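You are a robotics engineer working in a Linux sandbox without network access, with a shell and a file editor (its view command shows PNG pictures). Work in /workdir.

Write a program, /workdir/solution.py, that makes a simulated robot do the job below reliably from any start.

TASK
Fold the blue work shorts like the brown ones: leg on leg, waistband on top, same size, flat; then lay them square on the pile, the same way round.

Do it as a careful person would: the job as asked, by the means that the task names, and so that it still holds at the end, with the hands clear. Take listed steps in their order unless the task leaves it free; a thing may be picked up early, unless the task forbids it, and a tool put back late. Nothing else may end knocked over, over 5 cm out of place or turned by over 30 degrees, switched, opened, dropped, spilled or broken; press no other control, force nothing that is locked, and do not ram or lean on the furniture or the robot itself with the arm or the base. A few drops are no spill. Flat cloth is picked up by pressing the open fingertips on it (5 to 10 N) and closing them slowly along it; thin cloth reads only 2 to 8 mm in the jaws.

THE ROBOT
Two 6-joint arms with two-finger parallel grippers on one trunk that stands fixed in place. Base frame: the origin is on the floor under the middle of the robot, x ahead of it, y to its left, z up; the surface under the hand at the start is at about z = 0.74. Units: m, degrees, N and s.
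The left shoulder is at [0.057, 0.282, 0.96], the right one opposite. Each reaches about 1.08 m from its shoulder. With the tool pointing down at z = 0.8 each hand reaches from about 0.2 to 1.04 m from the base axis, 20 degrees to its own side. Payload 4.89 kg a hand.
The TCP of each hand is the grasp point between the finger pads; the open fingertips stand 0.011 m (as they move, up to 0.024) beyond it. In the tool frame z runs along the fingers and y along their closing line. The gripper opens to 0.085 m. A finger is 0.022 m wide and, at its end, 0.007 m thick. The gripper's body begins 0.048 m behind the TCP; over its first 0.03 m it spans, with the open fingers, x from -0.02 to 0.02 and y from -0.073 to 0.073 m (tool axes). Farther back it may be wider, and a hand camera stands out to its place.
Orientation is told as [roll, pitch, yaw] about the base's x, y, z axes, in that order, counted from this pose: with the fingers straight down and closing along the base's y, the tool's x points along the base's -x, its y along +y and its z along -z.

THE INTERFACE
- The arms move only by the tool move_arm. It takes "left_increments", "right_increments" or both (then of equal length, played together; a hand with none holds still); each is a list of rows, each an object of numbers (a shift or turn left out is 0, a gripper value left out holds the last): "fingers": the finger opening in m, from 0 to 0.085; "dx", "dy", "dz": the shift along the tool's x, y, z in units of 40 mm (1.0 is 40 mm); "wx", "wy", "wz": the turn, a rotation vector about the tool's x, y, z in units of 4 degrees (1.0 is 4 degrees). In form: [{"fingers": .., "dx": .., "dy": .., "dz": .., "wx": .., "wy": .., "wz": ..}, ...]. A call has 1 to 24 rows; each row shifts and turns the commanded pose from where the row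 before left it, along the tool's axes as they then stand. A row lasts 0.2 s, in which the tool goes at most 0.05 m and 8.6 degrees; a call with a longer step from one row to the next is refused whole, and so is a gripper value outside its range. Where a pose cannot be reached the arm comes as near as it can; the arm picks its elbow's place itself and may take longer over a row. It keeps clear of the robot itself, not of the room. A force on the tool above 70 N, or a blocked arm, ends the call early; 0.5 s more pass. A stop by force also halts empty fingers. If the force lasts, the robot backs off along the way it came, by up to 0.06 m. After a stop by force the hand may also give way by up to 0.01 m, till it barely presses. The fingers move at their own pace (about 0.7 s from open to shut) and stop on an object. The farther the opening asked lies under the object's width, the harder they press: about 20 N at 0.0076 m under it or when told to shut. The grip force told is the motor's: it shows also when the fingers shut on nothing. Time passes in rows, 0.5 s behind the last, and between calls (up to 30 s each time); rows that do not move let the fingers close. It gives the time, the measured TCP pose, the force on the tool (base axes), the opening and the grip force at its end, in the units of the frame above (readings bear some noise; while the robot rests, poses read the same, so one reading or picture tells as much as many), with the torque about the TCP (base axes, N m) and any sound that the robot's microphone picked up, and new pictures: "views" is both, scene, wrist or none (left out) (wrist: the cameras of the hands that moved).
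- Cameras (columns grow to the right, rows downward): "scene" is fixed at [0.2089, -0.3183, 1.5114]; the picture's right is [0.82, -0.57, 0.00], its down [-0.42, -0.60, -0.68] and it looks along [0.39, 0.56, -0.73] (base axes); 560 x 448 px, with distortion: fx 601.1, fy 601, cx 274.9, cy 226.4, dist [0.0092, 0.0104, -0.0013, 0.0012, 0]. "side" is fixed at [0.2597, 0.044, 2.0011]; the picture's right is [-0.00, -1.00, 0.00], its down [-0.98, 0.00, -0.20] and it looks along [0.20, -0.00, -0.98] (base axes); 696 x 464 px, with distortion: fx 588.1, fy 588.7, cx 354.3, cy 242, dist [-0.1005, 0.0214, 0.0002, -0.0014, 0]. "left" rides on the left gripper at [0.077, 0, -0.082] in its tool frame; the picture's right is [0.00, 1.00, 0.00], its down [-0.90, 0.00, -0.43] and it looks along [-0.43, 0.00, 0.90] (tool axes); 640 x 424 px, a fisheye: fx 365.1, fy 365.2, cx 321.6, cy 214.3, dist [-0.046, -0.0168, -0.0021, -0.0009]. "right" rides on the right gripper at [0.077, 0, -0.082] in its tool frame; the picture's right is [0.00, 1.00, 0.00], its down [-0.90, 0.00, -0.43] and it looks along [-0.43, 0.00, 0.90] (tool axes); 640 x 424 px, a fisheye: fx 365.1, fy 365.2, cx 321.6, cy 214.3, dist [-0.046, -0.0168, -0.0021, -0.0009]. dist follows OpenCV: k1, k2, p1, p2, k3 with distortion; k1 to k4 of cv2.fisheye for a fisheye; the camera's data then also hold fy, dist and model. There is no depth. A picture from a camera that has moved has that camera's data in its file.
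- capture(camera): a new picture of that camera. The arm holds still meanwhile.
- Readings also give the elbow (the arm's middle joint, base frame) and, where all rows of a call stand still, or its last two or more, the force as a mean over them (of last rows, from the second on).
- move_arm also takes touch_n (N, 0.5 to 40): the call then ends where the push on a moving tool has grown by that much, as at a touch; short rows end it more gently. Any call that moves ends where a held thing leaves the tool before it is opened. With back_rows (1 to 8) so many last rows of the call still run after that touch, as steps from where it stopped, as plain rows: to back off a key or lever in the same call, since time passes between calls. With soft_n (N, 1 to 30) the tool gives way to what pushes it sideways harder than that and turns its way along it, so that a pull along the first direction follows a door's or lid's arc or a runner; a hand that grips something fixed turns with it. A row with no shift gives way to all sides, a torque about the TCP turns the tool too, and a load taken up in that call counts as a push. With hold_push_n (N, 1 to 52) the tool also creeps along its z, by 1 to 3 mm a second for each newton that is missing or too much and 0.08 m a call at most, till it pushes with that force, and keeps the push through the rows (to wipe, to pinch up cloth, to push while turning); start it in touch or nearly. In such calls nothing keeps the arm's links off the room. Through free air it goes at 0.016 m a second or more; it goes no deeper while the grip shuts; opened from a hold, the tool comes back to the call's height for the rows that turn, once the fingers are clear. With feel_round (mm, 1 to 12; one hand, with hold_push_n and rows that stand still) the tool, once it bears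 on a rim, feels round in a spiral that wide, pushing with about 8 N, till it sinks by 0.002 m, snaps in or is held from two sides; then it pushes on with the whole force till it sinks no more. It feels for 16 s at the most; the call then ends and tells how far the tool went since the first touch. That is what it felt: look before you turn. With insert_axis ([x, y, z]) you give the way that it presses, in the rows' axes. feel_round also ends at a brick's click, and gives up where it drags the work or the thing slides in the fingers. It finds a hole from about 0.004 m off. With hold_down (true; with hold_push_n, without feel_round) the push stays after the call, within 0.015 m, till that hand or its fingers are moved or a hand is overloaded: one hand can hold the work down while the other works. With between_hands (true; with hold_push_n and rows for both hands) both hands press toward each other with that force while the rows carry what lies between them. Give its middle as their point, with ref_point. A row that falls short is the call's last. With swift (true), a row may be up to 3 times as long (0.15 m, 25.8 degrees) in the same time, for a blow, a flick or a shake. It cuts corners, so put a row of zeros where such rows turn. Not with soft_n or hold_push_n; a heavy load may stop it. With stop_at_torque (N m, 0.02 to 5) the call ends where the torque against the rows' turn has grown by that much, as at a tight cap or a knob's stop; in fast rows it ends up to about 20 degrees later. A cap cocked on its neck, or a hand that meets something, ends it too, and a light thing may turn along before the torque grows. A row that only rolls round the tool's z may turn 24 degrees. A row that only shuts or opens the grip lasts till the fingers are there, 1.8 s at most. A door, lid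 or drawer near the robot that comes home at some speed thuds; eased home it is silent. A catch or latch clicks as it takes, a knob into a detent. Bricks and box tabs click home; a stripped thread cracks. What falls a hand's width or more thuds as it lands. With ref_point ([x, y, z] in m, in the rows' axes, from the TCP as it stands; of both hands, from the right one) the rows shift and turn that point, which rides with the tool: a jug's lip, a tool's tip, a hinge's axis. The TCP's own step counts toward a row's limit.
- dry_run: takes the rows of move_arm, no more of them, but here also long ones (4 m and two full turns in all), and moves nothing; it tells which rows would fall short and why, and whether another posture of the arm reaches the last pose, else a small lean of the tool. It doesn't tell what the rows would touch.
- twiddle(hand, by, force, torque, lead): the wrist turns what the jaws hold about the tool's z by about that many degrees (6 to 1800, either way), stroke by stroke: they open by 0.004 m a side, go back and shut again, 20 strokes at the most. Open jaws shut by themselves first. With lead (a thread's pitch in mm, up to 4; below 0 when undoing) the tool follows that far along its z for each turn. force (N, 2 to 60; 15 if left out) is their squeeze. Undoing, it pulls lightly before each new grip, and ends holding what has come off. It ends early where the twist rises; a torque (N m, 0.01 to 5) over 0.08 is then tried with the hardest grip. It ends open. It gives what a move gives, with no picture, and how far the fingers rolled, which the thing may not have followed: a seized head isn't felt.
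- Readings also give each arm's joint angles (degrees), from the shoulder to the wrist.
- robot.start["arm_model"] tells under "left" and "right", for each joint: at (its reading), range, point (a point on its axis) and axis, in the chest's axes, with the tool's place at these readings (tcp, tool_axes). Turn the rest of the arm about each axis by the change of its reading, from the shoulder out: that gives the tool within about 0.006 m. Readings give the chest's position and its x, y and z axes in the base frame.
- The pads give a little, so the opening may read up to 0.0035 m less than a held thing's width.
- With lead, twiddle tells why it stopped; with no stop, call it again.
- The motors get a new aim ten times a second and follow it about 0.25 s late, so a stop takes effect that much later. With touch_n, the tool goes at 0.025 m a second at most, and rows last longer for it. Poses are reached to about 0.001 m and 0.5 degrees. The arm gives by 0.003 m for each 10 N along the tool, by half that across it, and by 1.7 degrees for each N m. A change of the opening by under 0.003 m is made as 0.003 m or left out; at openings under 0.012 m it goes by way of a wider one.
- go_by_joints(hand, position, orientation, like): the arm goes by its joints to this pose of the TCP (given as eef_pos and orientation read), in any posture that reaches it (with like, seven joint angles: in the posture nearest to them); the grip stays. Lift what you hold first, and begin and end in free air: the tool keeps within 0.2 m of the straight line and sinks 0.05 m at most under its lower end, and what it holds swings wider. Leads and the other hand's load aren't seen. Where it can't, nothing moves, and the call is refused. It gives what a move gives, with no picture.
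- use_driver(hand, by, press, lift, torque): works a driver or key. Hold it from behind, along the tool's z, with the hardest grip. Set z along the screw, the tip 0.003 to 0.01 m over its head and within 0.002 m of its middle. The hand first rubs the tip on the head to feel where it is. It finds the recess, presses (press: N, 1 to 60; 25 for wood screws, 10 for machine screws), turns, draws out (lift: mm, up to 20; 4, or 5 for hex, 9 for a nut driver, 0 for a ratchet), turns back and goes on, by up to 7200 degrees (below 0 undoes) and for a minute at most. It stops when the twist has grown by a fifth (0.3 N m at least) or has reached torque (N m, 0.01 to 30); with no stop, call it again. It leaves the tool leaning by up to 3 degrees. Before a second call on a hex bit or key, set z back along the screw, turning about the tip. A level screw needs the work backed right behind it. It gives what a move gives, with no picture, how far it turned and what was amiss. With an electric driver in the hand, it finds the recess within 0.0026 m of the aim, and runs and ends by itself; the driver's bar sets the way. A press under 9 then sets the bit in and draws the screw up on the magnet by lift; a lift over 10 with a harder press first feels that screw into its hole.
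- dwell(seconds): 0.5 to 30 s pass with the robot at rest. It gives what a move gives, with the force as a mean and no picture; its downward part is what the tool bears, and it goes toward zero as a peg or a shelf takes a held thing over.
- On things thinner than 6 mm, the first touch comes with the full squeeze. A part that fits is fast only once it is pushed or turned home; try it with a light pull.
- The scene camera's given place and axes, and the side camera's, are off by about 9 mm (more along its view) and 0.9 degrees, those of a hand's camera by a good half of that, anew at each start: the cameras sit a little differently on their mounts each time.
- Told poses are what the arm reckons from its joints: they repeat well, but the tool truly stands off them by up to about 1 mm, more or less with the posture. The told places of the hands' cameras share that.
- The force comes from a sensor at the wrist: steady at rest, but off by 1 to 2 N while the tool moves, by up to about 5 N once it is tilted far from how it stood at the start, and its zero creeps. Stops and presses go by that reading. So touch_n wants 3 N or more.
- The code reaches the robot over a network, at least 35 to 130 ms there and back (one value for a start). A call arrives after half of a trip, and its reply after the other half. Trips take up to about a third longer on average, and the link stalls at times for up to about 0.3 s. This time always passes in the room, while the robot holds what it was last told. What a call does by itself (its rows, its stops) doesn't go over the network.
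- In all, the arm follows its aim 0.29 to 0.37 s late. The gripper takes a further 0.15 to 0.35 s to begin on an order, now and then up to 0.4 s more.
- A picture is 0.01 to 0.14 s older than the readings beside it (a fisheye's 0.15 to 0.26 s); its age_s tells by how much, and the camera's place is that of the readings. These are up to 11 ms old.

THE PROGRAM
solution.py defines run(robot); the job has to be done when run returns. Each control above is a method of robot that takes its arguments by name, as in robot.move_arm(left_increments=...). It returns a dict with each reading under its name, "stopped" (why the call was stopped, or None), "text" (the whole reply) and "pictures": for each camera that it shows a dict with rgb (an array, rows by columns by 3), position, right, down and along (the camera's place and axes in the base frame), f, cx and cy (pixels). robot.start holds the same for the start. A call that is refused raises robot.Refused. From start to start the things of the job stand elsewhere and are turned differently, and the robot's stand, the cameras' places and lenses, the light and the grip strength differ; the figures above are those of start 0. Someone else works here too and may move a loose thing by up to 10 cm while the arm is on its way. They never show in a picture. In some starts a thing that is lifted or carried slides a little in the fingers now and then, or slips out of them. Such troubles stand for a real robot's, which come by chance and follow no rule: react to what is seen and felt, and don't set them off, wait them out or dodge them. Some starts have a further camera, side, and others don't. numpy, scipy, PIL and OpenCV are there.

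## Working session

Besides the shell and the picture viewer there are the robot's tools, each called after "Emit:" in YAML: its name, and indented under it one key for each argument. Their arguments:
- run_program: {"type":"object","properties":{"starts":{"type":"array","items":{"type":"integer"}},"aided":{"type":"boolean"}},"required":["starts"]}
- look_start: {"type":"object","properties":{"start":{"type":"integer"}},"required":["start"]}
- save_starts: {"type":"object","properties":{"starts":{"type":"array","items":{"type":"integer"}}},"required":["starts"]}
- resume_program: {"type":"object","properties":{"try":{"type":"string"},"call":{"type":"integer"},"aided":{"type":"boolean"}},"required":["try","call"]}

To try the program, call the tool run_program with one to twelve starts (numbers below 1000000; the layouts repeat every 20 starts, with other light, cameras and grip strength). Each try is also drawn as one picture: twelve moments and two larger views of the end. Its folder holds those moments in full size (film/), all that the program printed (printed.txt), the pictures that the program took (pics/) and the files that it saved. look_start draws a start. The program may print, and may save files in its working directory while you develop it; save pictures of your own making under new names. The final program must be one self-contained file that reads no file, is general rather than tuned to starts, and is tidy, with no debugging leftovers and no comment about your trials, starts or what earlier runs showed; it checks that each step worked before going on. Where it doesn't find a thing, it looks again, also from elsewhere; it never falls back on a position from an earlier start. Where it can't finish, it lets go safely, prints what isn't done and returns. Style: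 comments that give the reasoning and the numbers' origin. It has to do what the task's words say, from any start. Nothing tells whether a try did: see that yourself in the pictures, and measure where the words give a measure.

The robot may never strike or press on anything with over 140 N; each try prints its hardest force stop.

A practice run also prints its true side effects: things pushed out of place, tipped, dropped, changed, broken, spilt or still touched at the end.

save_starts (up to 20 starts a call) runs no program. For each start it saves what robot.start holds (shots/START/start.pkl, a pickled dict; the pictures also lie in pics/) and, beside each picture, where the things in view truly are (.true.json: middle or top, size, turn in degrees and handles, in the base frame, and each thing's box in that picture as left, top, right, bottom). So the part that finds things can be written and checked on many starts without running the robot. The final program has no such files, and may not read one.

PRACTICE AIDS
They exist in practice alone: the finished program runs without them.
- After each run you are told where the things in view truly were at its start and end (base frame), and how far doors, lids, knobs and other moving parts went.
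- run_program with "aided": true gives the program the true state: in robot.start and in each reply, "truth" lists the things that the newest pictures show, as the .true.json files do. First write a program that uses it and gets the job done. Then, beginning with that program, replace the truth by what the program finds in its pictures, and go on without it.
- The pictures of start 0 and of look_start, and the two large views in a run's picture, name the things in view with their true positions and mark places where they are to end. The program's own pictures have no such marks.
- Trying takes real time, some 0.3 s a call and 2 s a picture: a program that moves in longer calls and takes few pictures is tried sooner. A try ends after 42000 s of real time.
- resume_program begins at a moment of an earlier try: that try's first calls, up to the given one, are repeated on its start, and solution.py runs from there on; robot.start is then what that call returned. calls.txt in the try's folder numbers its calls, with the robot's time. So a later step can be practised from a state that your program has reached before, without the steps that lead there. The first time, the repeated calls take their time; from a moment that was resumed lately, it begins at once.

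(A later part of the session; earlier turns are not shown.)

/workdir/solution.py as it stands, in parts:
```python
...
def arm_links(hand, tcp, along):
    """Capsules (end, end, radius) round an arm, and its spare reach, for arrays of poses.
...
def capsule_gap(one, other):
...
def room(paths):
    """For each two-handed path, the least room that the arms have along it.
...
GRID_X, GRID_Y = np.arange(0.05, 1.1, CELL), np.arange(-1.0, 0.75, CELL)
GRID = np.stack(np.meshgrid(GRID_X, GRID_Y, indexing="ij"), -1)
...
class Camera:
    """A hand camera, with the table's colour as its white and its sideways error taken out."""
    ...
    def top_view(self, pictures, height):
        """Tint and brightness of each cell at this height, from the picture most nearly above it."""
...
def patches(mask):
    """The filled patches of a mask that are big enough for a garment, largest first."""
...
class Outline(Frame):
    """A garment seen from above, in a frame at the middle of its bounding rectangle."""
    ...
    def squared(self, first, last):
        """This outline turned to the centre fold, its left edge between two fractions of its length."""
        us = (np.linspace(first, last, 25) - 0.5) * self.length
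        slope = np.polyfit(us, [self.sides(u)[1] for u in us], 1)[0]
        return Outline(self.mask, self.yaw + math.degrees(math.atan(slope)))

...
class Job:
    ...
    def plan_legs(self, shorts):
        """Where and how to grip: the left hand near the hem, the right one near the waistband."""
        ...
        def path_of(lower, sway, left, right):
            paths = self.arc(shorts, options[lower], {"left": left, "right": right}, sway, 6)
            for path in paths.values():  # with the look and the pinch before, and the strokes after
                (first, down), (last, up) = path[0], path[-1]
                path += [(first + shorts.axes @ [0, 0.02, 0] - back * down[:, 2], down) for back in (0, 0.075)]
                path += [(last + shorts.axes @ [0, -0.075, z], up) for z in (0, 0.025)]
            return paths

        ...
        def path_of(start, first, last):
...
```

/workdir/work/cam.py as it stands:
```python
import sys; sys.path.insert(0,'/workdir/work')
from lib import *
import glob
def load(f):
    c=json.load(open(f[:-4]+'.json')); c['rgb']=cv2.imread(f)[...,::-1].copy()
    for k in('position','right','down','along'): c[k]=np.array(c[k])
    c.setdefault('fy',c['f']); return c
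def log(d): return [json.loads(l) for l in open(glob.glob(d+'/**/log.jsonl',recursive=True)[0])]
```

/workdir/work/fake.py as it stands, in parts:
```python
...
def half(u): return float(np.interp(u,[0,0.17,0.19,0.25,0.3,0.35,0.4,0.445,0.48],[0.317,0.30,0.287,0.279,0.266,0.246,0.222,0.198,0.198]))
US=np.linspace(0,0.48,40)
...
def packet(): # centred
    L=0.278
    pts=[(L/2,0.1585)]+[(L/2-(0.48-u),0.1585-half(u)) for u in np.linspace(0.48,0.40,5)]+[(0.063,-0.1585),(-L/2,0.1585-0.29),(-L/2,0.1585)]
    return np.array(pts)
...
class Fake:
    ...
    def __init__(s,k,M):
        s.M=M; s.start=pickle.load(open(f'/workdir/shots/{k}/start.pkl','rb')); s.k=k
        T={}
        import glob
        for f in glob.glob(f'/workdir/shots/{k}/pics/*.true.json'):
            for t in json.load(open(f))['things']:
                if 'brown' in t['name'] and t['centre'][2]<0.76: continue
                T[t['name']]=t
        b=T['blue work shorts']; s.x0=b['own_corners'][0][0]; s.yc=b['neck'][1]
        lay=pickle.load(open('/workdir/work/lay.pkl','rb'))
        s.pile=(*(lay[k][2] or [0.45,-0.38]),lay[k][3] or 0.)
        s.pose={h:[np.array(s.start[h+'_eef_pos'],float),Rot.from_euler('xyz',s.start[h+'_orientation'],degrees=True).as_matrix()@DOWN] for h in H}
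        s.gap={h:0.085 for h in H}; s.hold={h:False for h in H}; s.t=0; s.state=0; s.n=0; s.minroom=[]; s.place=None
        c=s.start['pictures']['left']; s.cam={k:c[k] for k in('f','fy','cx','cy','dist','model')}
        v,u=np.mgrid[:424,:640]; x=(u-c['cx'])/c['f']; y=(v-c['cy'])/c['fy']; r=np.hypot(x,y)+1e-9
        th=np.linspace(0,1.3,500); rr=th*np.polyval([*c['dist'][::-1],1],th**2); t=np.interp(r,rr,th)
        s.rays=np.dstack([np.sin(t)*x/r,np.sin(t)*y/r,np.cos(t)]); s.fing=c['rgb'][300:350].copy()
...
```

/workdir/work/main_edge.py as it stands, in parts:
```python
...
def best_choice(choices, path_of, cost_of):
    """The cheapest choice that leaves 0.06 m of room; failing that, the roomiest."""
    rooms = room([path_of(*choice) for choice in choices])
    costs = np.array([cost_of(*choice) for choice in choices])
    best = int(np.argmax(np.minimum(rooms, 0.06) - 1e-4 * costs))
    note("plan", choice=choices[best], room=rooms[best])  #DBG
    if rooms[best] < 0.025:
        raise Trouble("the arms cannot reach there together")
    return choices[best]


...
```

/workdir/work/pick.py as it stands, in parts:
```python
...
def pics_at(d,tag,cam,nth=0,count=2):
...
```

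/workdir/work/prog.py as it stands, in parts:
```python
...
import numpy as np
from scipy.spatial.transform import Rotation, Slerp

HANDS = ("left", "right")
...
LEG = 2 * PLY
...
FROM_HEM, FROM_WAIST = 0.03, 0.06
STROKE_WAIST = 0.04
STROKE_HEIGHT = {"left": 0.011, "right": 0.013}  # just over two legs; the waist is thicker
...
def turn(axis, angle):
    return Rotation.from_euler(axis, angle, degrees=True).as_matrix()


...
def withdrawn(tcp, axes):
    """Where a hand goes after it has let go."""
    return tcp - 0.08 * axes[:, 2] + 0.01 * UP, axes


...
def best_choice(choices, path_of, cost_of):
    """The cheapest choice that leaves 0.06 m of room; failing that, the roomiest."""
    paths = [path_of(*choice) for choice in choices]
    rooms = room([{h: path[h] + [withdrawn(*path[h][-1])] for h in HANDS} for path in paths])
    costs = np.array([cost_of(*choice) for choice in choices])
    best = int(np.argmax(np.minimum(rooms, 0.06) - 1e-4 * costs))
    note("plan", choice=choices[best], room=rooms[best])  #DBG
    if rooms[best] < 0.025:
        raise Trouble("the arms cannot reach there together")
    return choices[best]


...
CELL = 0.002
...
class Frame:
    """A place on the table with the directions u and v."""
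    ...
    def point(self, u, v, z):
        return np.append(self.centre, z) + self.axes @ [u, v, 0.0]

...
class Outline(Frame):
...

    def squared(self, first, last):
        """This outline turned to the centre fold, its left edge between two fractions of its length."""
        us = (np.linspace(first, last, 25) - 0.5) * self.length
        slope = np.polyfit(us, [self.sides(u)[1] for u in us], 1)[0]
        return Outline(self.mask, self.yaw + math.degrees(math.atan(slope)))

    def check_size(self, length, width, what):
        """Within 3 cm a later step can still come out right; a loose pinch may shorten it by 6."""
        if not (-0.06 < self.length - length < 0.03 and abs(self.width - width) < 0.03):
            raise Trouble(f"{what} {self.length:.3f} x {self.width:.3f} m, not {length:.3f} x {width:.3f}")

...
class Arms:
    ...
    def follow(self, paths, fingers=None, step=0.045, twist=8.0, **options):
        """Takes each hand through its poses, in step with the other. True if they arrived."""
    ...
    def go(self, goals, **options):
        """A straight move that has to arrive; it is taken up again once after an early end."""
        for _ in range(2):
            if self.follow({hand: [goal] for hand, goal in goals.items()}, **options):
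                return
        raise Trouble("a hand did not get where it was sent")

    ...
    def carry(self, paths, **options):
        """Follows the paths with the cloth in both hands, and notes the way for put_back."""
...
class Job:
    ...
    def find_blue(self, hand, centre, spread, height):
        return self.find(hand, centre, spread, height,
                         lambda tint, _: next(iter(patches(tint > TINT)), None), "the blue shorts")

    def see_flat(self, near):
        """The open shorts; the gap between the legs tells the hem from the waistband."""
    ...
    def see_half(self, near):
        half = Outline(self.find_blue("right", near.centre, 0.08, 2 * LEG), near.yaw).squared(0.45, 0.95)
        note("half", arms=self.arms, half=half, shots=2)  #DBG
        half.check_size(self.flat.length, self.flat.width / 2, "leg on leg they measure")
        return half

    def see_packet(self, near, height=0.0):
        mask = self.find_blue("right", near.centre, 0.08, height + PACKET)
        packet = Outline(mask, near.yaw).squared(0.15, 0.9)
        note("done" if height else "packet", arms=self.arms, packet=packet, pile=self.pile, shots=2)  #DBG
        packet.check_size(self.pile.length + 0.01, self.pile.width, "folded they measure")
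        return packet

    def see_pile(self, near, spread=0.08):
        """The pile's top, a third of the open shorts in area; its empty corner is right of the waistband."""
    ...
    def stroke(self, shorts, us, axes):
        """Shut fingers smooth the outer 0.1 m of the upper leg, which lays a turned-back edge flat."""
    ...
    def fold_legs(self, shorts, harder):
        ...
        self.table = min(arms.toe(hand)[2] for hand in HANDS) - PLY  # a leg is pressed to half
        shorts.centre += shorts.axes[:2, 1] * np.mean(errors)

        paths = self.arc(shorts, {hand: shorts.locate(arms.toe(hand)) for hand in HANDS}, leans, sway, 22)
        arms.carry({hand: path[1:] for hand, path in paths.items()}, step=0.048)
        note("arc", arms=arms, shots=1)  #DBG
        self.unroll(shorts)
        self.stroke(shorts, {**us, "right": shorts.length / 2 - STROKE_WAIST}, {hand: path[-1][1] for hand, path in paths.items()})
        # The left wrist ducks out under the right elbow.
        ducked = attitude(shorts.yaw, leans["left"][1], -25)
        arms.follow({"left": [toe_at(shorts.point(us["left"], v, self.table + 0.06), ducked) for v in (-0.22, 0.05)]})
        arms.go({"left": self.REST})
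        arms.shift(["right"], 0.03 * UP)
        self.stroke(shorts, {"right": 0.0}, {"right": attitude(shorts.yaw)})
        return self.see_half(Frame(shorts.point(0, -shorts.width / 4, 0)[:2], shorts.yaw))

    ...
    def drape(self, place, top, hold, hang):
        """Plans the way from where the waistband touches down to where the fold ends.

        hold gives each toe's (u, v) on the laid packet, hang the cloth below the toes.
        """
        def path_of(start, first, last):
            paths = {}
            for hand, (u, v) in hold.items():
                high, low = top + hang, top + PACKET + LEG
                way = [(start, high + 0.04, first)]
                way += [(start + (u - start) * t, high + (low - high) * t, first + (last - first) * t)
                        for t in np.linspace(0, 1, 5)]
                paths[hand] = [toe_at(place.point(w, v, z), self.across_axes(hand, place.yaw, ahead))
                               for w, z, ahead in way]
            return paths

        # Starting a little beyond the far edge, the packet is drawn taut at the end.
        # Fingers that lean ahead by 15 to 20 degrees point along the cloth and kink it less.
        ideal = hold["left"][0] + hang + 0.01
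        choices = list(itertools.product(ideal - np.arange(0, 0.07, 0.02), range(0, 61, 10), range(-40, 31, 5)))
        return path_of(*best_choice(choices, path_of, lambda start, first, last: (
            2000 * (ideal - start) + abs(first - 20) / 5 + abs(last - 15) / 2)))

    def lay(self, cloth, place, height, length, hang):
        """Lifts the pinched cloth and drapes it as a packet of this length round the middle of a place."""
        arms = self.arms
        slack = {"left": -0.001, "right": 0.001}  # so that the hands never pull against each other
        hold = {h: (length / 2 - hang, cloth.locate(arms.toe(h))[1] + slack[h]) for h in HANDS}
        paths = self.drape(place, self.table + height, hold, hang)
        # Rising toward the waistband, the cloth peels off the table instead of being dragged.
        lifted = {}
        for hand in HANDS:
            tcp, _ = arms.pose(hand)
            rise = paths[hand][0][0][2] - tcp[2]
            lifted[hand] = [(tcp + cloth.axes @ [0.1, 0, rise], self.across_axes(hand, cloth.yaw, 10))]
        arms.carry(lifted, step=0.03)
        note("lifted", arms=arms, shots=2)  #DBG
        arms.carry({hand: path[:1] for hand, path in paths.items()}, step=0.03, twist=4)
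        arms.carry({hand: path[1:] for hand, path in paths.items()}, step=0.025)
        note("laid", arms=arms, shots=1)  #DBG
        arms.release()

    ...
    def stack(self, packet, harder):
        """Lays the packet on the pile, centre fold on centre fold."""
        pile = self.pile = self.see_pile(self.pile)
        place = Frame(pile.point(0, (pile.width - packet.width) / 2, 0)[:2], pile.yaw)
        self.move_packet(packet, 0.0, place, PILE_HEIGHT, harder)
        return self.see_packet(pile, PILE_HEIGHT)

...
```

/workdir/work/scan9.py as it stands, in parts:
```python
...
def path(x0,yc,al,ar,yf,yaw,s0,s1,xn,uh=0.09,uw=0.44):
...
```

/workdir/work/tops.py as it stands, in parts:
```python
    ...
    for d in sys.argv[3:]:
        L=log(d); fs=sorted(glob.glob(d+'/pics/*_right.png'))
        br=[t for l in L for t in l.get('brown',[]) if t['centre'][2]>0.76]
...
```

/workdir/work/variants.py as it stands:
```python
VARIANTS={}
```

```bash
cd /workdir; cat > work/scan10.py <<'E'
import sys,importlib.util,itertools,numpy as np,cv2
sys.path.insert(0,'/workdir/work')
from fake import half,US
spec=importlib.util.spec_from_file_location('sol','/workdir/solution.py'); M=importlib.util.module_from_spec(spec); spec.loader.exec_module(M)
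def shorts(x0,yc):
    P=[(x0+u,yc-half(u)) for u in US]+[(x0+u,yc+half(u)) for u in US[::-1]]+[(x0,yc+.035),(x0+.19,yc+.012),(x0+.19,yc-.012),(x0,yc-.035)]
    m=np.zeros(M.GRID.shape[:2],np.uint8); cv2.fillPoly(m,[np.round((np.array(P)-[M.GRID_X[0],M.GRID_Y[0]])/M.CELL).astype(np.int32)[:,::-1]],1)
    return M.Outline(m>0,0.0)
def parts(path):
    links={}; out={}
    for h in M.HANDS:
        tcp=np.array([p for p,_ in path[h]]); al=np.array([a[:,2] for _,a in path[h]])
        links[h],sp=M.arm_links(h,tcp,al); out[h+' reach']=0.03+sp
        for i,a in enumerate(links[h][:2]):
            for j,b in enumerate(links[h][4:]): out[f'{h} self {i},{j+4}']=M.capsule_gap(a,b)+0.015
    for i,a in enumerate(links['left'][3:]):
        for j,b in enumerate(links['right']): out[f'L{i+3}-R{j}']=M.capsule_gap(a,b)
    return sorted((round(float(v.min()),3),k,int(v.argmin())) for k,v in out.items())[:3]
if __name__=='__main__':
  class R: start={}
  job=M.Job(R); seen={}
  def bc(choices,path_of,cost_of):
    paths=[path_of(*c) for c in choices if c[0]==0]; ch=[c for c in choices if c[0]==0]
    rooms=M.room(paths); i=int(np.argmax(rooms)); seen['r']=(ch[i][1:],parts(paths[i])); return ch[i]
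  M.best_choice=bc
  for x0,yc in [(.25,.03),(.3,.03),(.35,.03),(.35,.08),(.3,.08),(.25,.13),(.3,.13)]:
    s=shorts(x0,yc)
    for fw in (0.015,0.035,0.06):
        M.FROM_WAIST=fw; job.plan_legs(s); print(x0,yc,fw,*seen['r'])
E
python3 work/scan10.py; cat work/fparts.py; python3 work/fparts.py /tmp/fake/log11.jsonl 20
```

```text
0.25 0.03 0.015 (0, (-25, -25), (0, 0)) [(0.063, 'L4-R5', 9), (0.065, 'L6-R3', 10), (0.066, 'L5-R1', 10)]
0.25 0.03 0.035 (0, (-25, -25), (10, -10)) [(0.058, 'L5-R1', 10), (0.066, 'L4-R1', 10), (0.079, 'L6-R3', 10)]
0.25 0.03 0.06 (0, (-25, -25), (10, -10)) [(0.071, 'L4-R5', 10), (0.071, 'L5-R1', 10), (0.074, 'L6-R3', 10)]
0.3 0.03 0.015 (0, (-25, -25), (20, 0)) [(0.049, 'L6-R3', 10), (0.062, 'L5-R2', 5), (0.065, 'L4-R2', 5)]
0.3 0.03 0.035 (-25, (-25, -25), (10, -10)) [(0.056, 'L5-R1', 10), (0.06, 'L6-R3', 10), (0.066, 'L4-R1', 10)]
0.3 0.03 0.06 (0, (-25, -25), (10, -10)) [(0.06, 'L6-R3', 10), (0.074, 'L5-R1', 10), (0.074, 'L5-R2', 5)]
0.35 0.03 0.015 (0, (-25, 0), (40, 20)) [(0.042, 'L5-R1', 10), (0.043, 'L6-R2', 5), (0.044, 'L4-R1', 10)]
0.35 0.03 0.035 (-25, (-5, -5), (30, 10)) [(0.05, 'L6-R3', 10), (0.051, 'L5-R1', 10), (0.056, 'L4-R1', 10)]
0.35 0.03 0.06 (0, (-15, 0), (30, 10)) [(0.056, 'L5-R1', 10), (0.058, 'L4-R1', 10), (0.062, 'L6-R3', 10)]
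0.35 0.08 0.015 (-25, (-15, 0), (40, 20)) [(0.054, 'L4-R1', 10), (0.054, 'L5-R1', 10), (0.057, 'L6-R2', 5)]
0.35 0.08 0.035 (-25, (-5, -5), (30, 10)) [(0.059, 'L6-R3', 10), (0.062, 'L4-R1', 10), (0.062, 'L5-R1', 10)]
0.35 0.08 0.06 (-25, (-15, 0), (30, 10)) [(0.068, 'L4-R1', 10), (0.068, 'L5-R1', 10), (0.072, 'L6-R3', 10)]
0.3 0.08 0.015 (0, (-25, -10), (30, 10)) [(0.061, 'L5-R1', 10), (0.062, 'L4-R1', 10), (0.062, 'L6-R2', 5)]
0.3 0.08 0.035 (-25, (-15, -15), (20, 0)) [(0.065, 'L5-R1', 10), (0.067, 'L4-R1', 10), (0.069, 'L6-R3', 10)]
0.3 0.08 0.06 (0, (-25, -10), (20, 0)) [(0.068, 'L6-R6', 8), (0.07, 'L5-R1', 10), (0.071, 'L4-R1', 10)]
0.25 0.13 0.015 (0, (-25, -10), (30, 10)) [(0.069, 'L6-R6', 8), (0.071, 'L6-R1', 10), (0.071, 'L6-R2', 5)]
0.25 0.13 0.035 (0, (-25, -25), (20, 0)) [(0.073, 'L4-R5', 9), (0.077, 'L6-R3', 10), (0.081, 'L3-R5', 9)]
0.25 0.13 0.06 (0, (-25, -10), (20, 0)) [(0.068, 'L6-R6', 8), (0.074, 'L6-R5', 8), (0.079, 'L5-R6', 8)]
0.3 0.13 0.015 (-25, (-15, 0), (40, 20)) [(0.051, 'L6-R1', 10), (0.062, 'L5-R1', 10), (0.067, 'right reach', 7)]
0.3 0.13 0.035 (-25, (-15, 0), (40, 20)) [(0.062, 'L6-R1', 10), (0.069, 'L6-R6', 8), (0.07, 'L5-R6', 8)]
0.3 0.13 0.06 (0, (-15, 0), (30, 10)) [(0.067, 'L6-R1', 10), (0.071, 'L6-R2', 5), (0.071, 'right reach', 7)]
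import sys,json; sys.path.insert(0,'/workdir/work')
from scan8 import *
n=0
for l in map(json.loads,open(sys.argv[1])):
    if l['tag']=='call':
        n+=1
        if n>=int(sys.argv[2]): print(n,l['rows'],*[f"{np.round(l[h]['p'],3)} {np.round(l[h]['o']).astype(int)}" for h in M.HANDS],parts({h:[(np.array(l[h]['p']),M.turn('xyz',l[h]['o'])@M.DOWN)] for h in M.HANDS}),l['stop'] or '')
    elif l['tag']=='plan': print(l['choice'],l['room'])
[0.0, 0, [-25, 0], [20, 20]] 0.060826568957560244
20 10 [0.45 0.33 1.05] [0 0 0] [ 0.49  -0.155  0.809] [0 0 0] rself15:226 
21 1 [0.45 0.33 1.05] [0 0 0] [ 0.49  -0.155  0.809] [0 0 0] rself15:226 
22 14 [0.45 0.33 1.05] [0 0 0] [ 0.49  -0.161  1.124] [  0  12 -90] lself15:244 
23 6 [0.45 0.33 1.05] [0 0 0] [ 4.900e-01 -1.000e-03  1.124e+00] [  0  12 -90] x77:232 
24 8 [0.45 0.33 1.05] [0 0 0] [ 0.447 -0.118  0.831] [  0  20 -90] rself15:187 
25 12 [0.456 0.078 0.831] [  0 -20 -90] [ 0.447 -0.118  0.831] [  0  20 -90] x77:114 
26 2 [0.456 0.078 0.774] [  0 -20 -90] [ 0.447 -0.118  0.774] [  0  20 -90] x77:114 
27 15 [0.456 0.08  0.768] [  0 -20 -90] [ 0.447 -0.12   0.768] [  0  20 -90] x77:118 
[0.15000000000000016, 20, 15] 0.10411206749509722
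28 11 [0.556 0.08  1.06 ] [ 11 -20 -94] [ 0.547 -0.12   1.06 ] [ 11  20 -86] x77:118 
29 6 [0.702 0.147 1.06 ] [ 21 -19 -97] [ 0.702 -0.051  1.06 ] [ 21  19 -83] x77:116 
30 18 [0.439 0.147 0.785] [ 16 -19 -95] [ 0.439 -0.051  0.785] [ 16  19 -85] x77:116 
31 4 [0.439 0.147 0.792] [ 16 -19 -95] [ 0.439 -0.051  0.792] [ 16  19 -85] x77:116 
32 5 [0.42  0.175 0.875] [ 16 -19 -95] [ 0.42  -0.079  0.875] [ 16  19 -85] lreach:107 
33 12 [0.45 0.33 1.05] [0 0 0] [ 0.42  -0.079  0.875] [ 16  19 -85] rself15:159 
34 9 [0.45 0.33 1.05] [0 0 0] [ 0.56  -0.101  1.124] [  0  12 -90] lself15:244 
35 6 [0.45 0.33 1.05] [0 0 0] [0.56  0.059 1.124] [  0  12 -90] x77:190 
36 1 [0.45 0.33 1.05] [0 0 0] [0.56  0.059 1.124] [  0  12 -90] x77:190 
37 12 [0.45 0.33 1.05] [0 0 0] [ 0.453 -0.356  1.124] [  0  12 -90] lself15:244 
38 6 [0.45 0.33 1.05] [0 0 0] [ 0.453 -0.516  1.124] [  0  12 -90] lself15:244 
39 13 [0.45 0.33 1.05] [0 0 0] [ 0.429 -0.061  0.832] [ 15  19 -85] rself15:169 
40 12 [0.429 0.152 0.832] [ 15 -19 -95] [ 0.429 -0.061  0.832] [ 15  19 -85] lreach:115 
41 2 [0.429 0.152 0.775] [ 15 -19 -95] [ 0.429 -0.061  0.775] [ 15  19 -85] lreach:107 
42 14 [0.453 0.154 0.768] [ 15 -19 -95] [ 0.453 -0.063  0.768] [ 15  19 -85] lreach:129 
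[0.15200000000000016, 20, 5] 0.06957026156244639
43 11 [0.553 0.154 1.079] [ 11 -20 -94] [ 0.553 -0.063  1.079] [ 11  20 -86] x77:133 
44 15 [ 0.597 -0.269  1.079] [ 21 -19 -97] [ 0.597 -0.484  1.079] [ 21  19 -83] x77:131 
45 18 [ 0.351 -0.269  0.818] [  5 -20 -92] [ 0.351 -0.484  0.818] [  5  20 -88] x70:72 
46 4 [ 0.351 -0.269  0.82 ] [  5 -20 -92] [ 0.351 -0.484  0.82 ] [  5  20 -88] x70:72 
47 5 [ 0.344 -0.242  0.905] [  5 -20 -92] [ 0.344 -0.511  0.905] [  5  20 -88] x70:69 
48 14 [0.45 0.33 1.05] [0 0 0] [ 0.344 -0.511  0.905] [  5  20 -88] rself07:137 
49 8 [0.45 0.33 1.05] [0 0 0] [ 0.453 -0.516  1.124] [  0  12 -90] lself15:244 
50 6 [0.45 0.33 1.05] [0 0 0] [ 0.453 -0.356  1.124] [  0  12 -90] lself15:244 
```

```bash
cd /workdir; python3 - <<'E'
p='work/prog.py'; s=open(p).read()
s=s.replace('''    paths = [path_of(*choice) for choice in choices]
    rooms = room([{h: path[h] + [withdrawn(*path[h][-1])] for h in HANDS} for path in paths])
''','''    rooms = room([path_of(*choice) for choice in choices])
''')
s=s.replace('''                               for w, z, ahead in way]
            return paths
''','''                               for w, z, ahead in way]
                paths[hand].append(withdrawn(*paths[hand][-1]))
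            return paths
''').replace('''        """Plans the way from where the waistband touches down to where the fold ends.
''','''        """Plans the way from where the waistband touches down to where the hands have let go.
''').replace("arms.carry({hand: path[1:] for hand, path in paths.items()}, step=0.025)","arms.carry({hand: path[1:-1] for hand, path in paths.items()}, step=0.025)")
a=s.index("        # The left wrist ducks out"); b=s.index("        self.stroke(shorts, {\"right\": 0.0}")
s=s[:a]+'''        # The left wrist gets out from under the right elbow the way that it came.
        arms.follow({hand: path[17:10:-2] for hand, path in paths.items()})
        arms.go({"left": self.REST})
'''+s[b:]
open(p,'w').write(s)
E
cat > work/mk.sh <<'E'
cd /workdir; cat work/prog.py work/dbg.py work/variants.py > solution.py
E
cat > work/allfake.sh <<'E'
cd /workdir; (python3 work/fake.py 0 1 3 6 9 10 11 12 17 18 > /tmp/a.txt 2>&1 &  python3 work/fake.py 2 4 5 7 8 13 14 15 16 19 > /tmp/b.txt 2>&1; wait); cat /tmp/a.txt /tmp/b.txt | grep -v ^Done | cut -c1-110
E
sh work/mk.sh; sh work/allfake.sh; grep -h '"plan"' /tmp/fake/log{0,1,3,6,9,10,11,12}.jsonl | grep '\], \[' | cut -c50-
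```

```text
0 calls 68 sim 121 cpu 6 room [(0.062, 18), (0.069, 20), (0.072, 63), (0.073, 62)] pile [ 0.454 -0.467  7.   ]
1 calls 68 sim 121 cpu 5 room [(0.058, 15), (0.059, 20), (0.06, 18), (0.065, 17)] pile [ 0.463 -0.52  21.   ] 
3 calls 68 sim 122 cpu 5 room [(0.056, 18), (0.06, 20), (0.061, 10), (0.061, 11)] pile [ 0.489 -0.42  -6.   ] 
6 calls 68 sim 123 cpu 5 room [(0.062, 63), (0.066, 62), (0.067, 60), (0.07, 64)] pile [ 0.453 -0.476  6.   ] 
9 calls 68 sim 121 cpu 5 room [(0.049, 18), (0.056, 20), (0.057, 17), (0.059, 13)] pile [ 0.475 -0.475  7.   ]
10 calls 68 sim 121 cpu 6 room [(0.051, 17), (0.059, 18), (0.063, 20), (0.068, 15)] pile [ 0.569 -0.447 -6.   
11 calls 68 sim 122 cpu 6 room [(0.06, 15), (0.064, 13), (0.064, 20), (0.069, 9)] pile [ 0.45 -0.38  0.  ] end
12 calls 68 sim 121 cpu 6 room [(0.063, 18), (0.064, 20), (0.066, 15), (0.071, 17)] pile [ 0.543 -0.44  20.   
17 calls 68 sim 121 cpu 6 room [(0.059, 15), (0.061, 18), (0.061, 20), (0.065, 17)] pile [  0.557  -0.496 -26.
18 calls 68 sim 122 cpu 6 room [(0.064, 13), (0.064, 20), (0.069, 9), (0.069, 15)] pile [ 0.425 -0.378 -6.   ]
2 calls 68 sim 122 cpu 6 room [(0.063, 18), (0.069, 59), (0.069, 63), (0.07, 15)] pile [  0.437  -0.531 -19.  
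4 calls 68 sim 123 cpu 5 room [(0.063, 18), (0.066, 62), (0.066, 63), (0.07, 15)] pile [ 0.394 -0.526 -6.   ] 
5 calls 68 sim 122 cpu 4 room [(0.063, 63), (0.064, 18), (0.066, 62), (0.067, 60)] pile [ 0.434 -0.5   -5.   ]
7 calls 68 sim 122 cpu 4 room [(0.058, 64), (0.061, 63), (0.062, 62), (0.063, 18)] pile [ 0.432 -0.518 11.   ]
8 calls 68 sim 121 cpu 4 room [(0.062, 18), (0.068, 59), (0.07, 15), (0.07, 20)] pile [ 0.476 -0.487  3.   ] e
13 calls 68 sim 121 cpu 5 room [(0.06, 15), (0.061, 18), (0.061, 20), (0.065, 17)] pile [ 0.509 -0.503 -7.   ]
14 calls 68 sim 122 cpu 6 room [(0.063, 18), (0.068, 60), (0.07, 62), (0.071, 15)] pile [ 0.454 -0.526 21.   ]
15 calls 68 sim 121 cpu 6 room [(0.06, 15), (0.061, 18), (0.061, 20), (0.065, 17)] pile [ 0.508 -0.5    4.   ]
16 calls 68 sim 121 cpu 6 room [(0.053, 17), (0.059, 18), (0.062, 20), (0.067, 15)] pile [ 0.502 -0.443  6.   
19 calls 68 sim 122 cpu 6 room [(0.059, 15), (0.061, 18), (0.061, 20), (0.064, 17)] pile [ 0.531 -0.528 18.   
ll, "choice": [0.0, 0, [-25, -25], [10, -10]], "room": 0.06900807440150847}
ll, "choice": [0.0, 0, [-25, -25], [10, -10]], "room": 0.05785720589268523}
ll, "choice": [0.0, 0, [-15, 0], [30, 10]], "room": 0.06151265376675827}
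ll, "choice": [0.0, 0, [-25, -25], [10, -10]], "room": 0.08316888329779565}
ll, "choice": [0.0, 0, [-15, 0], [30, 10]], "room": 0.0555069275125492}
ll, "choice": [0.0, -25, [-15, 0], [30, 10]], "room": 0.06913505250471327}
ll, "choice": [0.0, 0, [-25, -25], [20, 0]], "room": 0.06248117181494548}
ll, "choice": [0.0, 0, [-15, 0], [20, 20]], "room": 0.06775420238550822}
```

```bash
cd /workdir; cat > work/chk2.py <<'E'
import sys,importlib.util; sys.path.insert(0,'/workdir/work')
from cam import *; from pick import pics_at
spec=importlib.util.spec_from_file_location('sol','/workdir/solution.py'); M=importlib.util.module_from_spec(spec); spec.loader.exec_module(M)
for d in sys.argv[1:]:
    L=log(d); cam=M.Camera(load(sorted(glob.glob(d+'/pics/*_right.png'))[1])); s=d[5:]
    for tag,z,rng in (('half',.748,(.45,.95)),('packet',.756,(.15,.9)),('done',.788,(.15,.9))):
        fs=pics_at(d,tag,'right')
        if not fs: continue
        l=next(l for l in L if l['tag']==tag)
        tint,_=cam.top_view([load(f) for f in fs],z); m=M.patches(tint>M.TINT)[0]
        y0=l['pile']['yaw'] if tag=='done' else 0
        o=M.Outline(m,y0).squared(*rng); oc=np.array(l['blue']['own_corners'])
        s+=f" | {tag} yaw {o.yaw-y0:.1f} {o.length:.3f}x{o.width:.3f}"
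        if tag=='half': e=oc[3]-oc[0]; s+=f" (lower leg {math.degrees(math.atan2(e[1],e[0]))-14.3:.1f})"
    print(s)
E
python3 work/chk2.py runs/008_start{0,1,7,9,10,11,12,13,14,17,18}
```

```text
008_start0 | half yaw -0.7 0.487x0.326 (lower leg 0.9) | packet yaw 0.8 0.274x0.303 | done yaw 2.2 0.270x0.302
008_start1 | half yaw -1.8 0.484x0.318 (lower leg 0.1) | done yaw -1.6 0.272x0.298
008_start7 | half yaw 1.7 0.479x0.300 (lower leg 1.5) | done yaw 4.4 0.282x0.291
008_start9 | half yaw -0.9 0.477x0.316 (lower leg -0.2) | packet yaw -1.4 0.274x0.303 | done yaw -1.5 0.268x0.298
008_start10 | half yaw -0.9 0.481x0.319 (lower leg -0.5) | done yaw 2.0 0.280x0.304
008_start11 | half yaw -2.3 0.478x0.318 (lower leg -0.8) | done yaw 0.3 0.279x0.296
008_start12 | half yaw -3.7 0.480x0.303 (lower leg -4.6) | packet yaw -2.9 0.280x0.290 | done yaw -3.5 0.277x0.288
008_start13 | half yaw 1.6 0.492x0.303 (lower leg 0.5) | packet yaw 6.5 0.301x0.301 | done yaw 4.8 0.305x0.306
008_start14 | half yaw -4.1 0.489x0.321 (lower leg -1.5) | done yaw -1.8 0.276x0.282
008_start17 | half yaw -1.3 0.479x0.312 (lower leg 0.1) | done yaw 1.7 0.288x0.299
008_start18 | half yaw -5.8 0.472x0.303 (lower leg -6.6) | done yaw -3.5 0.270x0.286
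```

```bash
cd /workdir; python3 - <<'E'
p='work/prog.py'; s=open(p).read()
a=s.index("    def squared(self"); b=s.index("    def check_size(")
s=s[:a]+'''    @classmethod
    def like(cls, mask, shape, yaw):
        """The outline at that turn near yaw at which the mask best covers a shape of (u, v) points."""
        soft = cv2.GaussianBlur(mask.astype(np.float32), (0, 0), 0.008 / CELL)
        shape, middle = shape - shape.mean(0), GRID[mask].mean(0) - GRID[0, 0]

        def covered(angle):
            cells = (shape @ turn("z", angle)[:2, :2].T + middle) / CELL
            return map_coordinates(soft, cells.T, order=1).sum()

        return cls(mask, float(max(yaw + np.arange(-20, 20, 0.25), key=covered)))

'''+s[b:]
s=s.replace("from scipy.spatial","from scipy.ndimage import map_coordinates\nfrom scipy.spatial")
s=s.replace('''        half = Outline(self.find_blue("right", near.centre, 0.08, 2 * LEG), near.yaw).squared(0.45, 0.95)
''','''        mask = self.find_blue("right", near.centre, 0.08, 2 * LEG)
        half = Outline.like(mask, self.flat.own[self.flat.own[:, 1] < 0], near.yaw)
''').replace("packet = Outline(mask, near.yaw).squared(0.15, 0.9)","packet = Outline.like(mask, self.pile.own, near.yaw)")
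s=s.replace('''        """Lays the packet on the pile, centre fold on centre fold."""
''','''        """Lays the packet on the pile."""
''').replace('''        place = Frame(pile.point(0, (pile.width - packet.width) / 2, 0)[:2], pile.yaw)
''','''        place = Frame(pile.point(0, -0.005, 0)[:2], pile.yaw)
''')
open(p,'w').write(s)
E
sh work/mk.sh
cat > work/chk2.py <<'E'
import sys,importlib.util; sys.path.insert(0,'/workdir/work')
from cam import *; from pick import pics_at
spec=importlib.util.spec_from_file_location('sol','/workdir/solution.py'); M=importlib.util.module_from_spec(spec); spec.loader.exec_module(M)
M.LOG='/tmp/x.jsonl'; M.note=lambda *a,**k:None
for d in sys.argv[1:]:
    L=log(d); s=d[5:]
    class R: start={}
    job=M.Job(R)
    def use(hand,fs):
        pics=[load(f) for f in fs]
        if hand not in job.cameras: job.cameras[hand]=M.Camera(pics[0])
        job.look=lambda *a:pics
    use('left',sorted(glob.glob(d+'/pics/*_left.png'))[1:3]); job.flat=job.see_flat(M.Frame((.5,0),0))
    use('right',sorted(glob.glob(d+'/pics/*_right.png'))[1:3]); job.pile=job.see_pile(M.Frame((.48,-.46),0))
    for tag in ('half','packet','done'):
        fs=pics_at(d,tag,'right')
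        if not fs: continue
        l=next(l for l in L if l['tag']==tag); use('right',fs); y0=job.pile.yaw if tag=='done' else 0; near=M.Frame((0,0),y0)
        try: o=job.see_half(near) if tag=='half' else job.see_packet(near,0.032*(tag=='done'))
        except M.Trouble as t: s+=str(t); continue
        oc=np.array(l['blue']['own_corners'])
        s+=f" | {tag} yaw {o.yaw-y0:.1f} {o.length:.3f}x{o.width:.3f}"
        if tag=='half': e=oc[3]-oc[0]; s+=f" (lower leg {math.degrees(math.atan2(e[1],e[0]))-14.3:.1f})"
    print(s)
E
python3 work/chk2.py runs/008_start{0,1,7,9,10,11,12,13,14,17,18}
```

```text
008_start0 | half yaw 0.5 0.485x0.320 (lower leg 0.9) | packet yaw 1.5 0.276x0.305 | done yaw 2.2 0.271x0.302
008_start1 | half yaw -0.2 0.484x0.313 (lower leg 0.1) | done yaw -0.8 0.274x0.300
008_start7 | half yaw 0.2 0.476x0.310 (lower leg 1.5) | done yaw 2.0 0.271x0.294
008_start9 | half yaw -2.0 0.476x0.322 (lower leg -0.2) | packet yaw 0.2 0.272x0.305 | done yaw -0.8 0.269x0.300
008_start10 | half yaw 0.2 0.483x0.313 (lower leg -0.5) | done yaw 1.8 0.279x0.304
008_start11 | half yaw -1.2 0.481x0.313 (lower leg -0.8) | done yaw 0.8 0.279x0.297
008_start12 | half yaw -5.0 0.479x0.312 (lower leg -4.6) | packet yaw -2.2 0.281x0.290 | done yaw -1.8 0.278x0.287
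008_start13 | half yaw 0.0 0.492x0.314 (lower leg 0.5) | packet yaw 1.8 0.286x0.302 | done yaw 0.5 0.290x0.308
008_start14 | half yaw -2.2 0.486x0.315 (lower leg -1.5) | done yaw -1.5 0.277x0.282
008_start17 | half yaw -0.2 0.479x0.307 (lower leg 0.1) | done yaw -1.2 0.283x0.298
008_start18 | half yaw -7.0 0.471x0.311 (lower leg -6.6) | done yaw 0.0 0.272x0.282
```

```bash
cd /workdir; cat > work/variants.py <<'E'
_B=dict(FROM_WAIST=0.015,STROKE_WAIST=0.02,STROKE_HEIGHT={"left":0.011,"right":0.015})
_C=dict(FROM_WAIST=0.035,STROKE_WAIST=0.025,STROKE_HEIGHT={"left":0.010,"right":0.013})
VARIANTS={14:_B,10:_B,18:_B,1:_B,2:_C,3:_C,11:_C,13:_C}
E
sh work/mk.sh; python3 work/fake.py 10 13 | cut -c1-150
```

```text
Done: 0.286 x 0.319 m on a pile of 0.281 x 0.316 m.
10 calls 68 sim 121 cpu 6 room [(0.05, 13), (0.052, 17), (0.053, 15), (0.054, 20)] pile [ 0.569 -0.447 -6.   ] end (array([ 0.577, -0.455]), -5.8)
Done: 0.286 x 0.319 m on a pile of 0.281 x 0.316 m.
13 calls 68 sim 121 cpu 6 room [(0.05, 18), (0.051, 17), (0.056, 15), (0.063, 20)] pile [ 0.509 -0.503 -7.   ] end (array([ 0.516, -0.513]), -7.2)
```

Emit:
run_program:
  starts: [100,109,112,117,114,110,118,101,102,103,111,113]
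  aided: true

```text
start 100: the program ran to its end; ended at 148 s after 68 calls; force stops 0; side effects: none; picture: runs/010_start100/film.png
truly, at the start (base frame, m): blue work shorts middle [0.488, 0.03, 0.743], its own corners (two of the hem, then the upper outer ends) [[0.25, -0.287, 0.746], [0.25, 0.347, 0.746], [0.729, 0.229, 0.746], [0.729, -0.165, 0.75]], the middle of its top edge [0.73, 0.03, 0.743], 100% lying open; folded brown shorts middle [0.454, -0.467, 0.764], turned -83.0 degrees; folded brown shorts middle [0.459, -0.46, 0.748], turned -85.0 degrees
truly, at the end (base frame, m): blue work shorts middle [0.437, -0.446, 0.781], its own corners (two of the hem, then the upper outer ends) [[0.555, -0.605, 0.765], [0.527, -0.609, 0.773], [0.59, -0.464, 0.799], [0.591, -0.478, 0.78]], the middle of its top edge [0.554, -0.29, 0.781], 30% lying open; folded brown shorts middle [0.454, -0.467, 0.764], turned -83.0 degrees; folded brown shorts middle [0.459, -0.46, 0.748], turned -85.0 degrees
Done: 0.278 x 0.308 m on a pile of 0.268 x 0.302 m.

start 109: the program ran to its end; ended at 149 s after 68 calls; force stops 0; side effects: none; picture: runs/010_start109/film.png
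truly, at the start (base frame, m): blue work shorts middle [0.588, 0.03, 0.743], its own corners (two of the hem, then the upper outer ends) [[0.35, -0.287, 0.746], [0.35, 0.347, 0.746], [0.83, 0.229, 0.746], [0.829, -0.165, 0.75]], the middle of its top edge [0.83, 0.03, 0.743], 100% lying open; folded brown shorts middle [0.475, -0.475, 0.764], turned -83.0 degrees; folded brown shorts middle [0.48, -0.468, 0.748], turned -86.0 degrees
truly, at the end (base frame, m): blue work shorts middle [0.463, -0.456, 0.781], its own corners (two of the hem, then the upper outer ends) [[0.574, -0.617, 0.765], [0.556, -0.617, 0.771], [0.613, -0.486, 0.796], [0.61, -0.501, 0.781]], the middle of its top edge [0.584, -0.309, 0.779], 30% lying open; folded brown shorts middle [0.475, -0.475, 0.764], turned -83.0 degrees; folded brown shorts middle [0.48, -0.468, 0.748], turned -86.0 degrees
Done: 0.266 x 0.300 m on a pile of 0.260 x 0.299 m.

start 112: the program ran to its end; ended at 136 s after 68 calls; force stops 0; side effects: none; picture: runs/010_start112/film.png
truly, at the start (base frame, m): blue work shorts middle [0.538, 0.08, 0.743], its own corners (two of the hem, then the upper outer ends) [[0.3, -0.237, 0.746], [0.3, 0.397, 0.746], [0.78, 0.279, 0.746], [0.779, -0.115, 0.75]], the middle of its top edge [0.78, 0.08, 0.743], 100% lying open; folded brown shorts middle [0.543, -0.44, 0.764], turned -70.0 degrees; folded brown shorts middle [0.546, -0.432, 0.748], turned -72.0 degrees
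truly, at the end (base frame, m): blue work shorts middle [0.525, -0.424, 0.781], its own corners (two of the hem, then the upper outer ends) [[0.669, -0.558, 0.759], [0.64, -0.56, 0.773], [0.679, -0.414, 0.8], [0.685, -0.434, 0.78]], the middle of its top edge [0.618, -0.253, 0.777], 31% lying open; folded brown shorts middle [0.543, -0.44, 0.764], turned -70.0 degrees; folded brown shorts middle [0.546, -0.432, 0.748], turned -72.0 degrees
Done: 0.277 x 0.307 m on a pile of 0.265 x 0.303 m.

start 117: the program ran to its end; ended at 143 s after 68 calls; force stops 0; side effects: none; picture: runs/010_start117/film.png
truly, at the start (base frame, m): blue work shorts middle [0.538, 0.03, 0.743], its own corners (two of the hem, then the upper outer ends) [[0.3, -0.287, 0.746], [0.3, 0.347, 0.746], [0.78, 0.229, 0.746], [0.779, -0.165, 0.75]], the middle of its top edge [0.78, 0.03, 0.743], 100% lying open; folded brown shorts middle [0.557, -0.496, 0.764], turned -116.0 degrees; folded brown shorts middle [0.565, -0.492, 0.748], turned -118.0 degrees
truly, at the end (base frame, m): blue work shorts middle [0.548, -0.467, 0.782], its own corners (two of the hem, then the upper outer ends) [[0.568, -0.65, 0.776], [0.537, -0.646, 0.774], [0.652, -0.59, 0.801], [0.667, -0.571, 0.778]], the middle of its top edge [0.737, -0.424, 0.795], 31% lying open; folded brown shorts middle [0.557, -0.496, 0.764], turned -116.0 degrees; folded brown shorts middle [0.565, -0.492, 0.748], turned -118.0 degrees
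Done: 0.286 x 0.300 m on a pile of 0.270 x 0.303 m.

start 114: the program ran to its end; ended at 150 s after 68 calls; force stops 0; side effects: none; picture: runs/010_start114/film.png
truly, at the start (base frame, m): blue work shorts middle [0.488, 0.03, 0.743], its own corners (two of the hem, then the upper outer ends) [[0.25, -0.287, 0.746], [0.25, 0.347, 0.746], [0.73, 0.229, 0.746], [0.729, -0.165, 0.75]], the middle of its top edge [0.73, 0.03, 0.743], 100% lying open; folded brown shorts middle [0.454, -0.527, 0.764], turned -69.0 degrees; folded brown shorts middle [0.457, -0.519, 0.748], turned -72.0 degrees
truly, at the end (base frame, m): blue work shorts middle [0.431, -0.513, 0.781], its own corners (two of the hem, then the upper outer ends) [[0.565, -0.642, 0.792], [0.547, -0.642, 0.774], [0.588, -0.503, 0.809], [0.59, -0.493, 0.778]], the middle of its top edge [0.522, -0.337, 0.791], 31% lying open; folded brown shorts middle [0.454, -0.527, 0.764], turned -69.0 degrees; folded brown shorts middle [0.457, -0.519, 0.748], turned -72.0 degrees
Done: 0.280 x 0.309 m on a pile of 0.269 x 0.305 m.

start 110: the program ran to its end; ended at 140 s after 68 calls; force stops 0; side effects: none; picture: runs/010_start110/film.png
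truly, at the start (base frame, m): blue work shorts middle [0.588, 0.08, 0.743], its own corners (two of the hem, then the upper outer ends) [[0.35, -0.237, 0.746], [0.35, 0.397, 0.746], [0.83, 0.279, 0.746], [0.829, -0.115, 0.75]], the middle of its top edge [0.83, 0.08, 0.743], 100% lying open; folded brown shorts middle [0.569, -0.447, 0.764], turned -96.0 degrees; folded brown shorts middle [0.575, -0.442, 0.748], turned -98.0 degrees
truly, at the end (base frame, m): blue work shorts middle [0.577, -0.423, 0.782], its own corners (two of the hem, then the upper outer ends) [[0.638, -0.612, 0.756], [0.636, -0.596, 0.761], [0.701, -0.486, 0.809], [0.707, -0.493, 0.778]], the middle of its top edge [0.724, -0.308, 0.784], 30% lying open; folded brown shorts middle [0.569, -0.447, 0.764], turned -96.0 degrees; folded brown shorts middle [0.575, -0.442, 0.748], turned -98.0 degrees
Done: 0.268 x 0.315 m on a pile of 0.264 x 0.301 m.

start 118: the program ran to its end; ended at 152 s after 68 calls; force stops 0; side effects: none; picture: runs/010_start118/film.png
truly, at the start (base frame, m): blue work shorts middle [0.488, 0.13, 0.743], its own corners (two of the hem, then the upper outer ends) [[0.25, -0.187, 0.746], [0.25, 0.447, 0.746], [0.73, 0.329, 0.746], [0.729, -0.065, 0.75]], the middle of its top edge [0.73, 0.13, 0.743], 100% lying open; folded brown shorts middle [0.425, -0.378, 0.764], turned -96.0 degrees; folded brown shorts middle [0.431, -0.373, 0.748], turned -98.0 degrees
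truly, at the end (base frame, m): blue work shorts middle [0.412, -0.354, 0.781], its own corners (two of the hem, then the upper outer ends) [[0.466, -0.549, 0.771], [0.445, -0.541, 0.773], [0.56, -0.404, 0.807], [0.56, -0.414, 0.78]], the middle of its top edge [0.57, -0.228, 0.784], 31% lying open; folded brown shorts middle [0.425, -0.378, 0.764], turned -96.0 degrees; folded brown shorts middle [0.431, -0.373, 0.748], turned -98.0 degrees
Done: 0.283 x 0.325 m on a pile of 0.272 x 0.305 m.

start 101: the program ran to its end; ended at 136 s after 68 calls; force stops 0; side effects: none; picture: runs/010_start101/film.png
truly, at the start (base frame, m): blue work shorts middle [0.538, 0.03, 0.743], its own corners (two of the hem, then the upper outer ends) [[0.3, -0.287, 0.746], [0.3, 0.347, 0.746], [0.78, 0.229, 0.746], [0.779, -0.165, 0.75]], the middle of its top edge [0.78, 0.03, 0.743], 100% lying open; folded brown shorts middle [0.462, -0.52, 0.764], turned -69.0 degrees; folded brown shorts middle [0.466, -0.512, 0.748], turned -72.0 degrees
truly, at the end (base frame, m): blue work shorts middle [0.439, -0.5, 0.782], its own corners (two of the hem, then the upper outer ends) [[0.583, -0.636, 0.776], [0.569, -0.651, 0.779], [0.588, -0.492, 0.804], [0.588, -0.494, 0.779]], the middle of its top edge [0.521, -0.325, 0.787], 30% lying open; folded brown shorts middle [0.462, -0.52, 0.764], turned -69.0 degrees; folded brown shorts middle [0.466, -0.512, 0.748], turned -72.0 degrees
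Done: 0.273 x 0.317 m on a pile of 0.265 x 0.302 m.

start 102: the program ran to its end; ended at 149 s after 68 calls; force stops 0; side effects: none; picture: runs/010_start102/film.png
truly, at the start (base frame, m): blue work shorts middle [0.488, 0.03, 0.743], its own corners (two of the hem, then the upper outer ends) [[0.25, -0.287, 0.746], [0.25, 0.347, 0.746], [0.73, 0.229, 0.746], [0.729, -0.165, 0.75]], the middle of its top edge [0.73, 0.03, 0.743], 100% lying open; folded brown shorts middle [0.437, -0.531, 0.764], turned -109.0 degrees; folded brown shorts middle [0.445, -0.527, 0.748], turned -112.0 degrees
truly, at the end (base frame, m): blue work shorts middle [0.434, -0.507, 0.782], its own corners (two of the hem, then the upper outer ends) [[0.445, -0.701, 0.773], [0.425, -0.683, 0.773], [0.56, -0.599, 0.799], [0.558, -0.603, 0.778]], the middle of its top edge [0.617, -0.429, 0.788], 30% lying open; folded brown shorts middle [0.437, -0.531, 0.764], turned -109.0 degrees; folded brown shorts middle [0.445, -0.527, 0.748], turned -112.0 degrees
Done: 0.281 x 0.310 m on a pile of 0.268 x 0.305 m.

start 103: the program ran to its end; ended at 149 s after 68 calls; force stops 0; side effects: none; picture: runs/010_start103/film.png
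truly, at the start (base frame, m): blue work shorts middle [0.538, 0.13, 0.743], its own corners (two of the hem, then the upper outer ends) [[0.3, -0.187, 0.746], [0.3, 0.447, 0.746], [0.78, 0.329, 0.746], [0.779, -0.065, 0.75]], the middle of its top edge [0.78, 0.13, 0.743], 100% lying open; folded brown shorts middle [0.489, -0.42, 0.764], turned -96.0 degrees; folded brown shorts middle [0.495, -0.415, 0.748], turned -99.0 degrees
truly, at the end (base frame, m): blue work shorts middle [0.484, -0.396, 0.782], its own corners (two of the hem, then the upper outer ends) [[0.546, -0.588, 0.773], [0.529, -0.59, 0.771], [0.619, -0.466, 0.796], [0.617, -0.458, 0.778]], the middle of its top edge [0.634, -0.277, 0.788], 30% lying open; folded brown shorts middle [0.489, -0.42, 0.764], turned -96.0 degrees; folded brown shorts middle [0.495, -0.415, 0.748], turned -99.0 degrees
Done: 0.269 x 0.317 m on a pile of 0.259 x 0.300 m.

start 111: the program ran to its end; ended at 143 s after 68 calls; force stops 0; side effects: none; picture: runs/010_start111/film.png
truly, at the start (base frame, m): blue work shorts middle [0.488, 0.13, 0.743], its own corners (two of the hem, then the upper outer ends) [[0.25, -0.187, 0.746], [0.25, 0.447, 0.746], [0.729, 0.329, 0.746], [0.729, -0.065, 0.75]], the middle of its top edge [0.73, 0.13, 0.743], 100% lying open; folded brown shorts middle [0.396, -0.38, 0.764], turned -98.0 degrees; folded brown shorts middle [0.402, -0.375, 0.748], turned -100.0 degrees
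truly, at the end (base frame, m): blue work shorts middle [0.39, -0.355, 0.782], its own corners (two of the hem, then the upper outer ends) [[0.455, -0.541, 0.775], [0.433, -0.55, 0.771], [0.522, -0.414, 0.802], [0.524, -0.42, 0.779]], the middle of its top edge [0.545, -0.24, 0.788], 30% lying open; folded brown shorts middle [0.396, -0.382, 0.764], turned -97.0 degrees; folded brown shorts middle [0.402, -0.375, 0.748], turned -100.0 degrees
Done: 0.267 x 0.317 m on a pile of 0.260 x 0.299 m.

start 113: the program ran to its end; ended at 146 s after 68 calls; force stops 0; side effects: none; picture: runs/010_start113/film.png
truly, at the start (base frame, m): blue work shorts middle [0.538, 0.03, 0.743], its own corners (two of the hem, then the upper outer ends) [[0.3, -0.287, 0.746], [0.3, 0.347, 0.746], [0.78, 0.229, 0.746], [0.779, -0.165, 0.75]], the middle of its top edge [0.78, 0.03, 0.743], 100% lying open
truly, at the end (base frame, m): blue work shorts middle [0.494, -0.486, 0.781], its own corners (two of the hem, then the upper outer ends) [[0.55, -0.669, 0.771], [0.507, -0.64, 0.773], [0.642, -0.552, 0.803], [0.644, -0.539, 0.778]], the middle of its top edge [0.654, -0.367, 0.791], 31% lying open; folded brown shorts middle [0.509, -0.503, 0.764], turned -97.0 degrees; folded brown shorts middle [0.515, -0.498, 0.748], turned -99.0 degrees
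Done: 0.284 x 0.312 m on a pile of 0.269 x 0.304 m.
```

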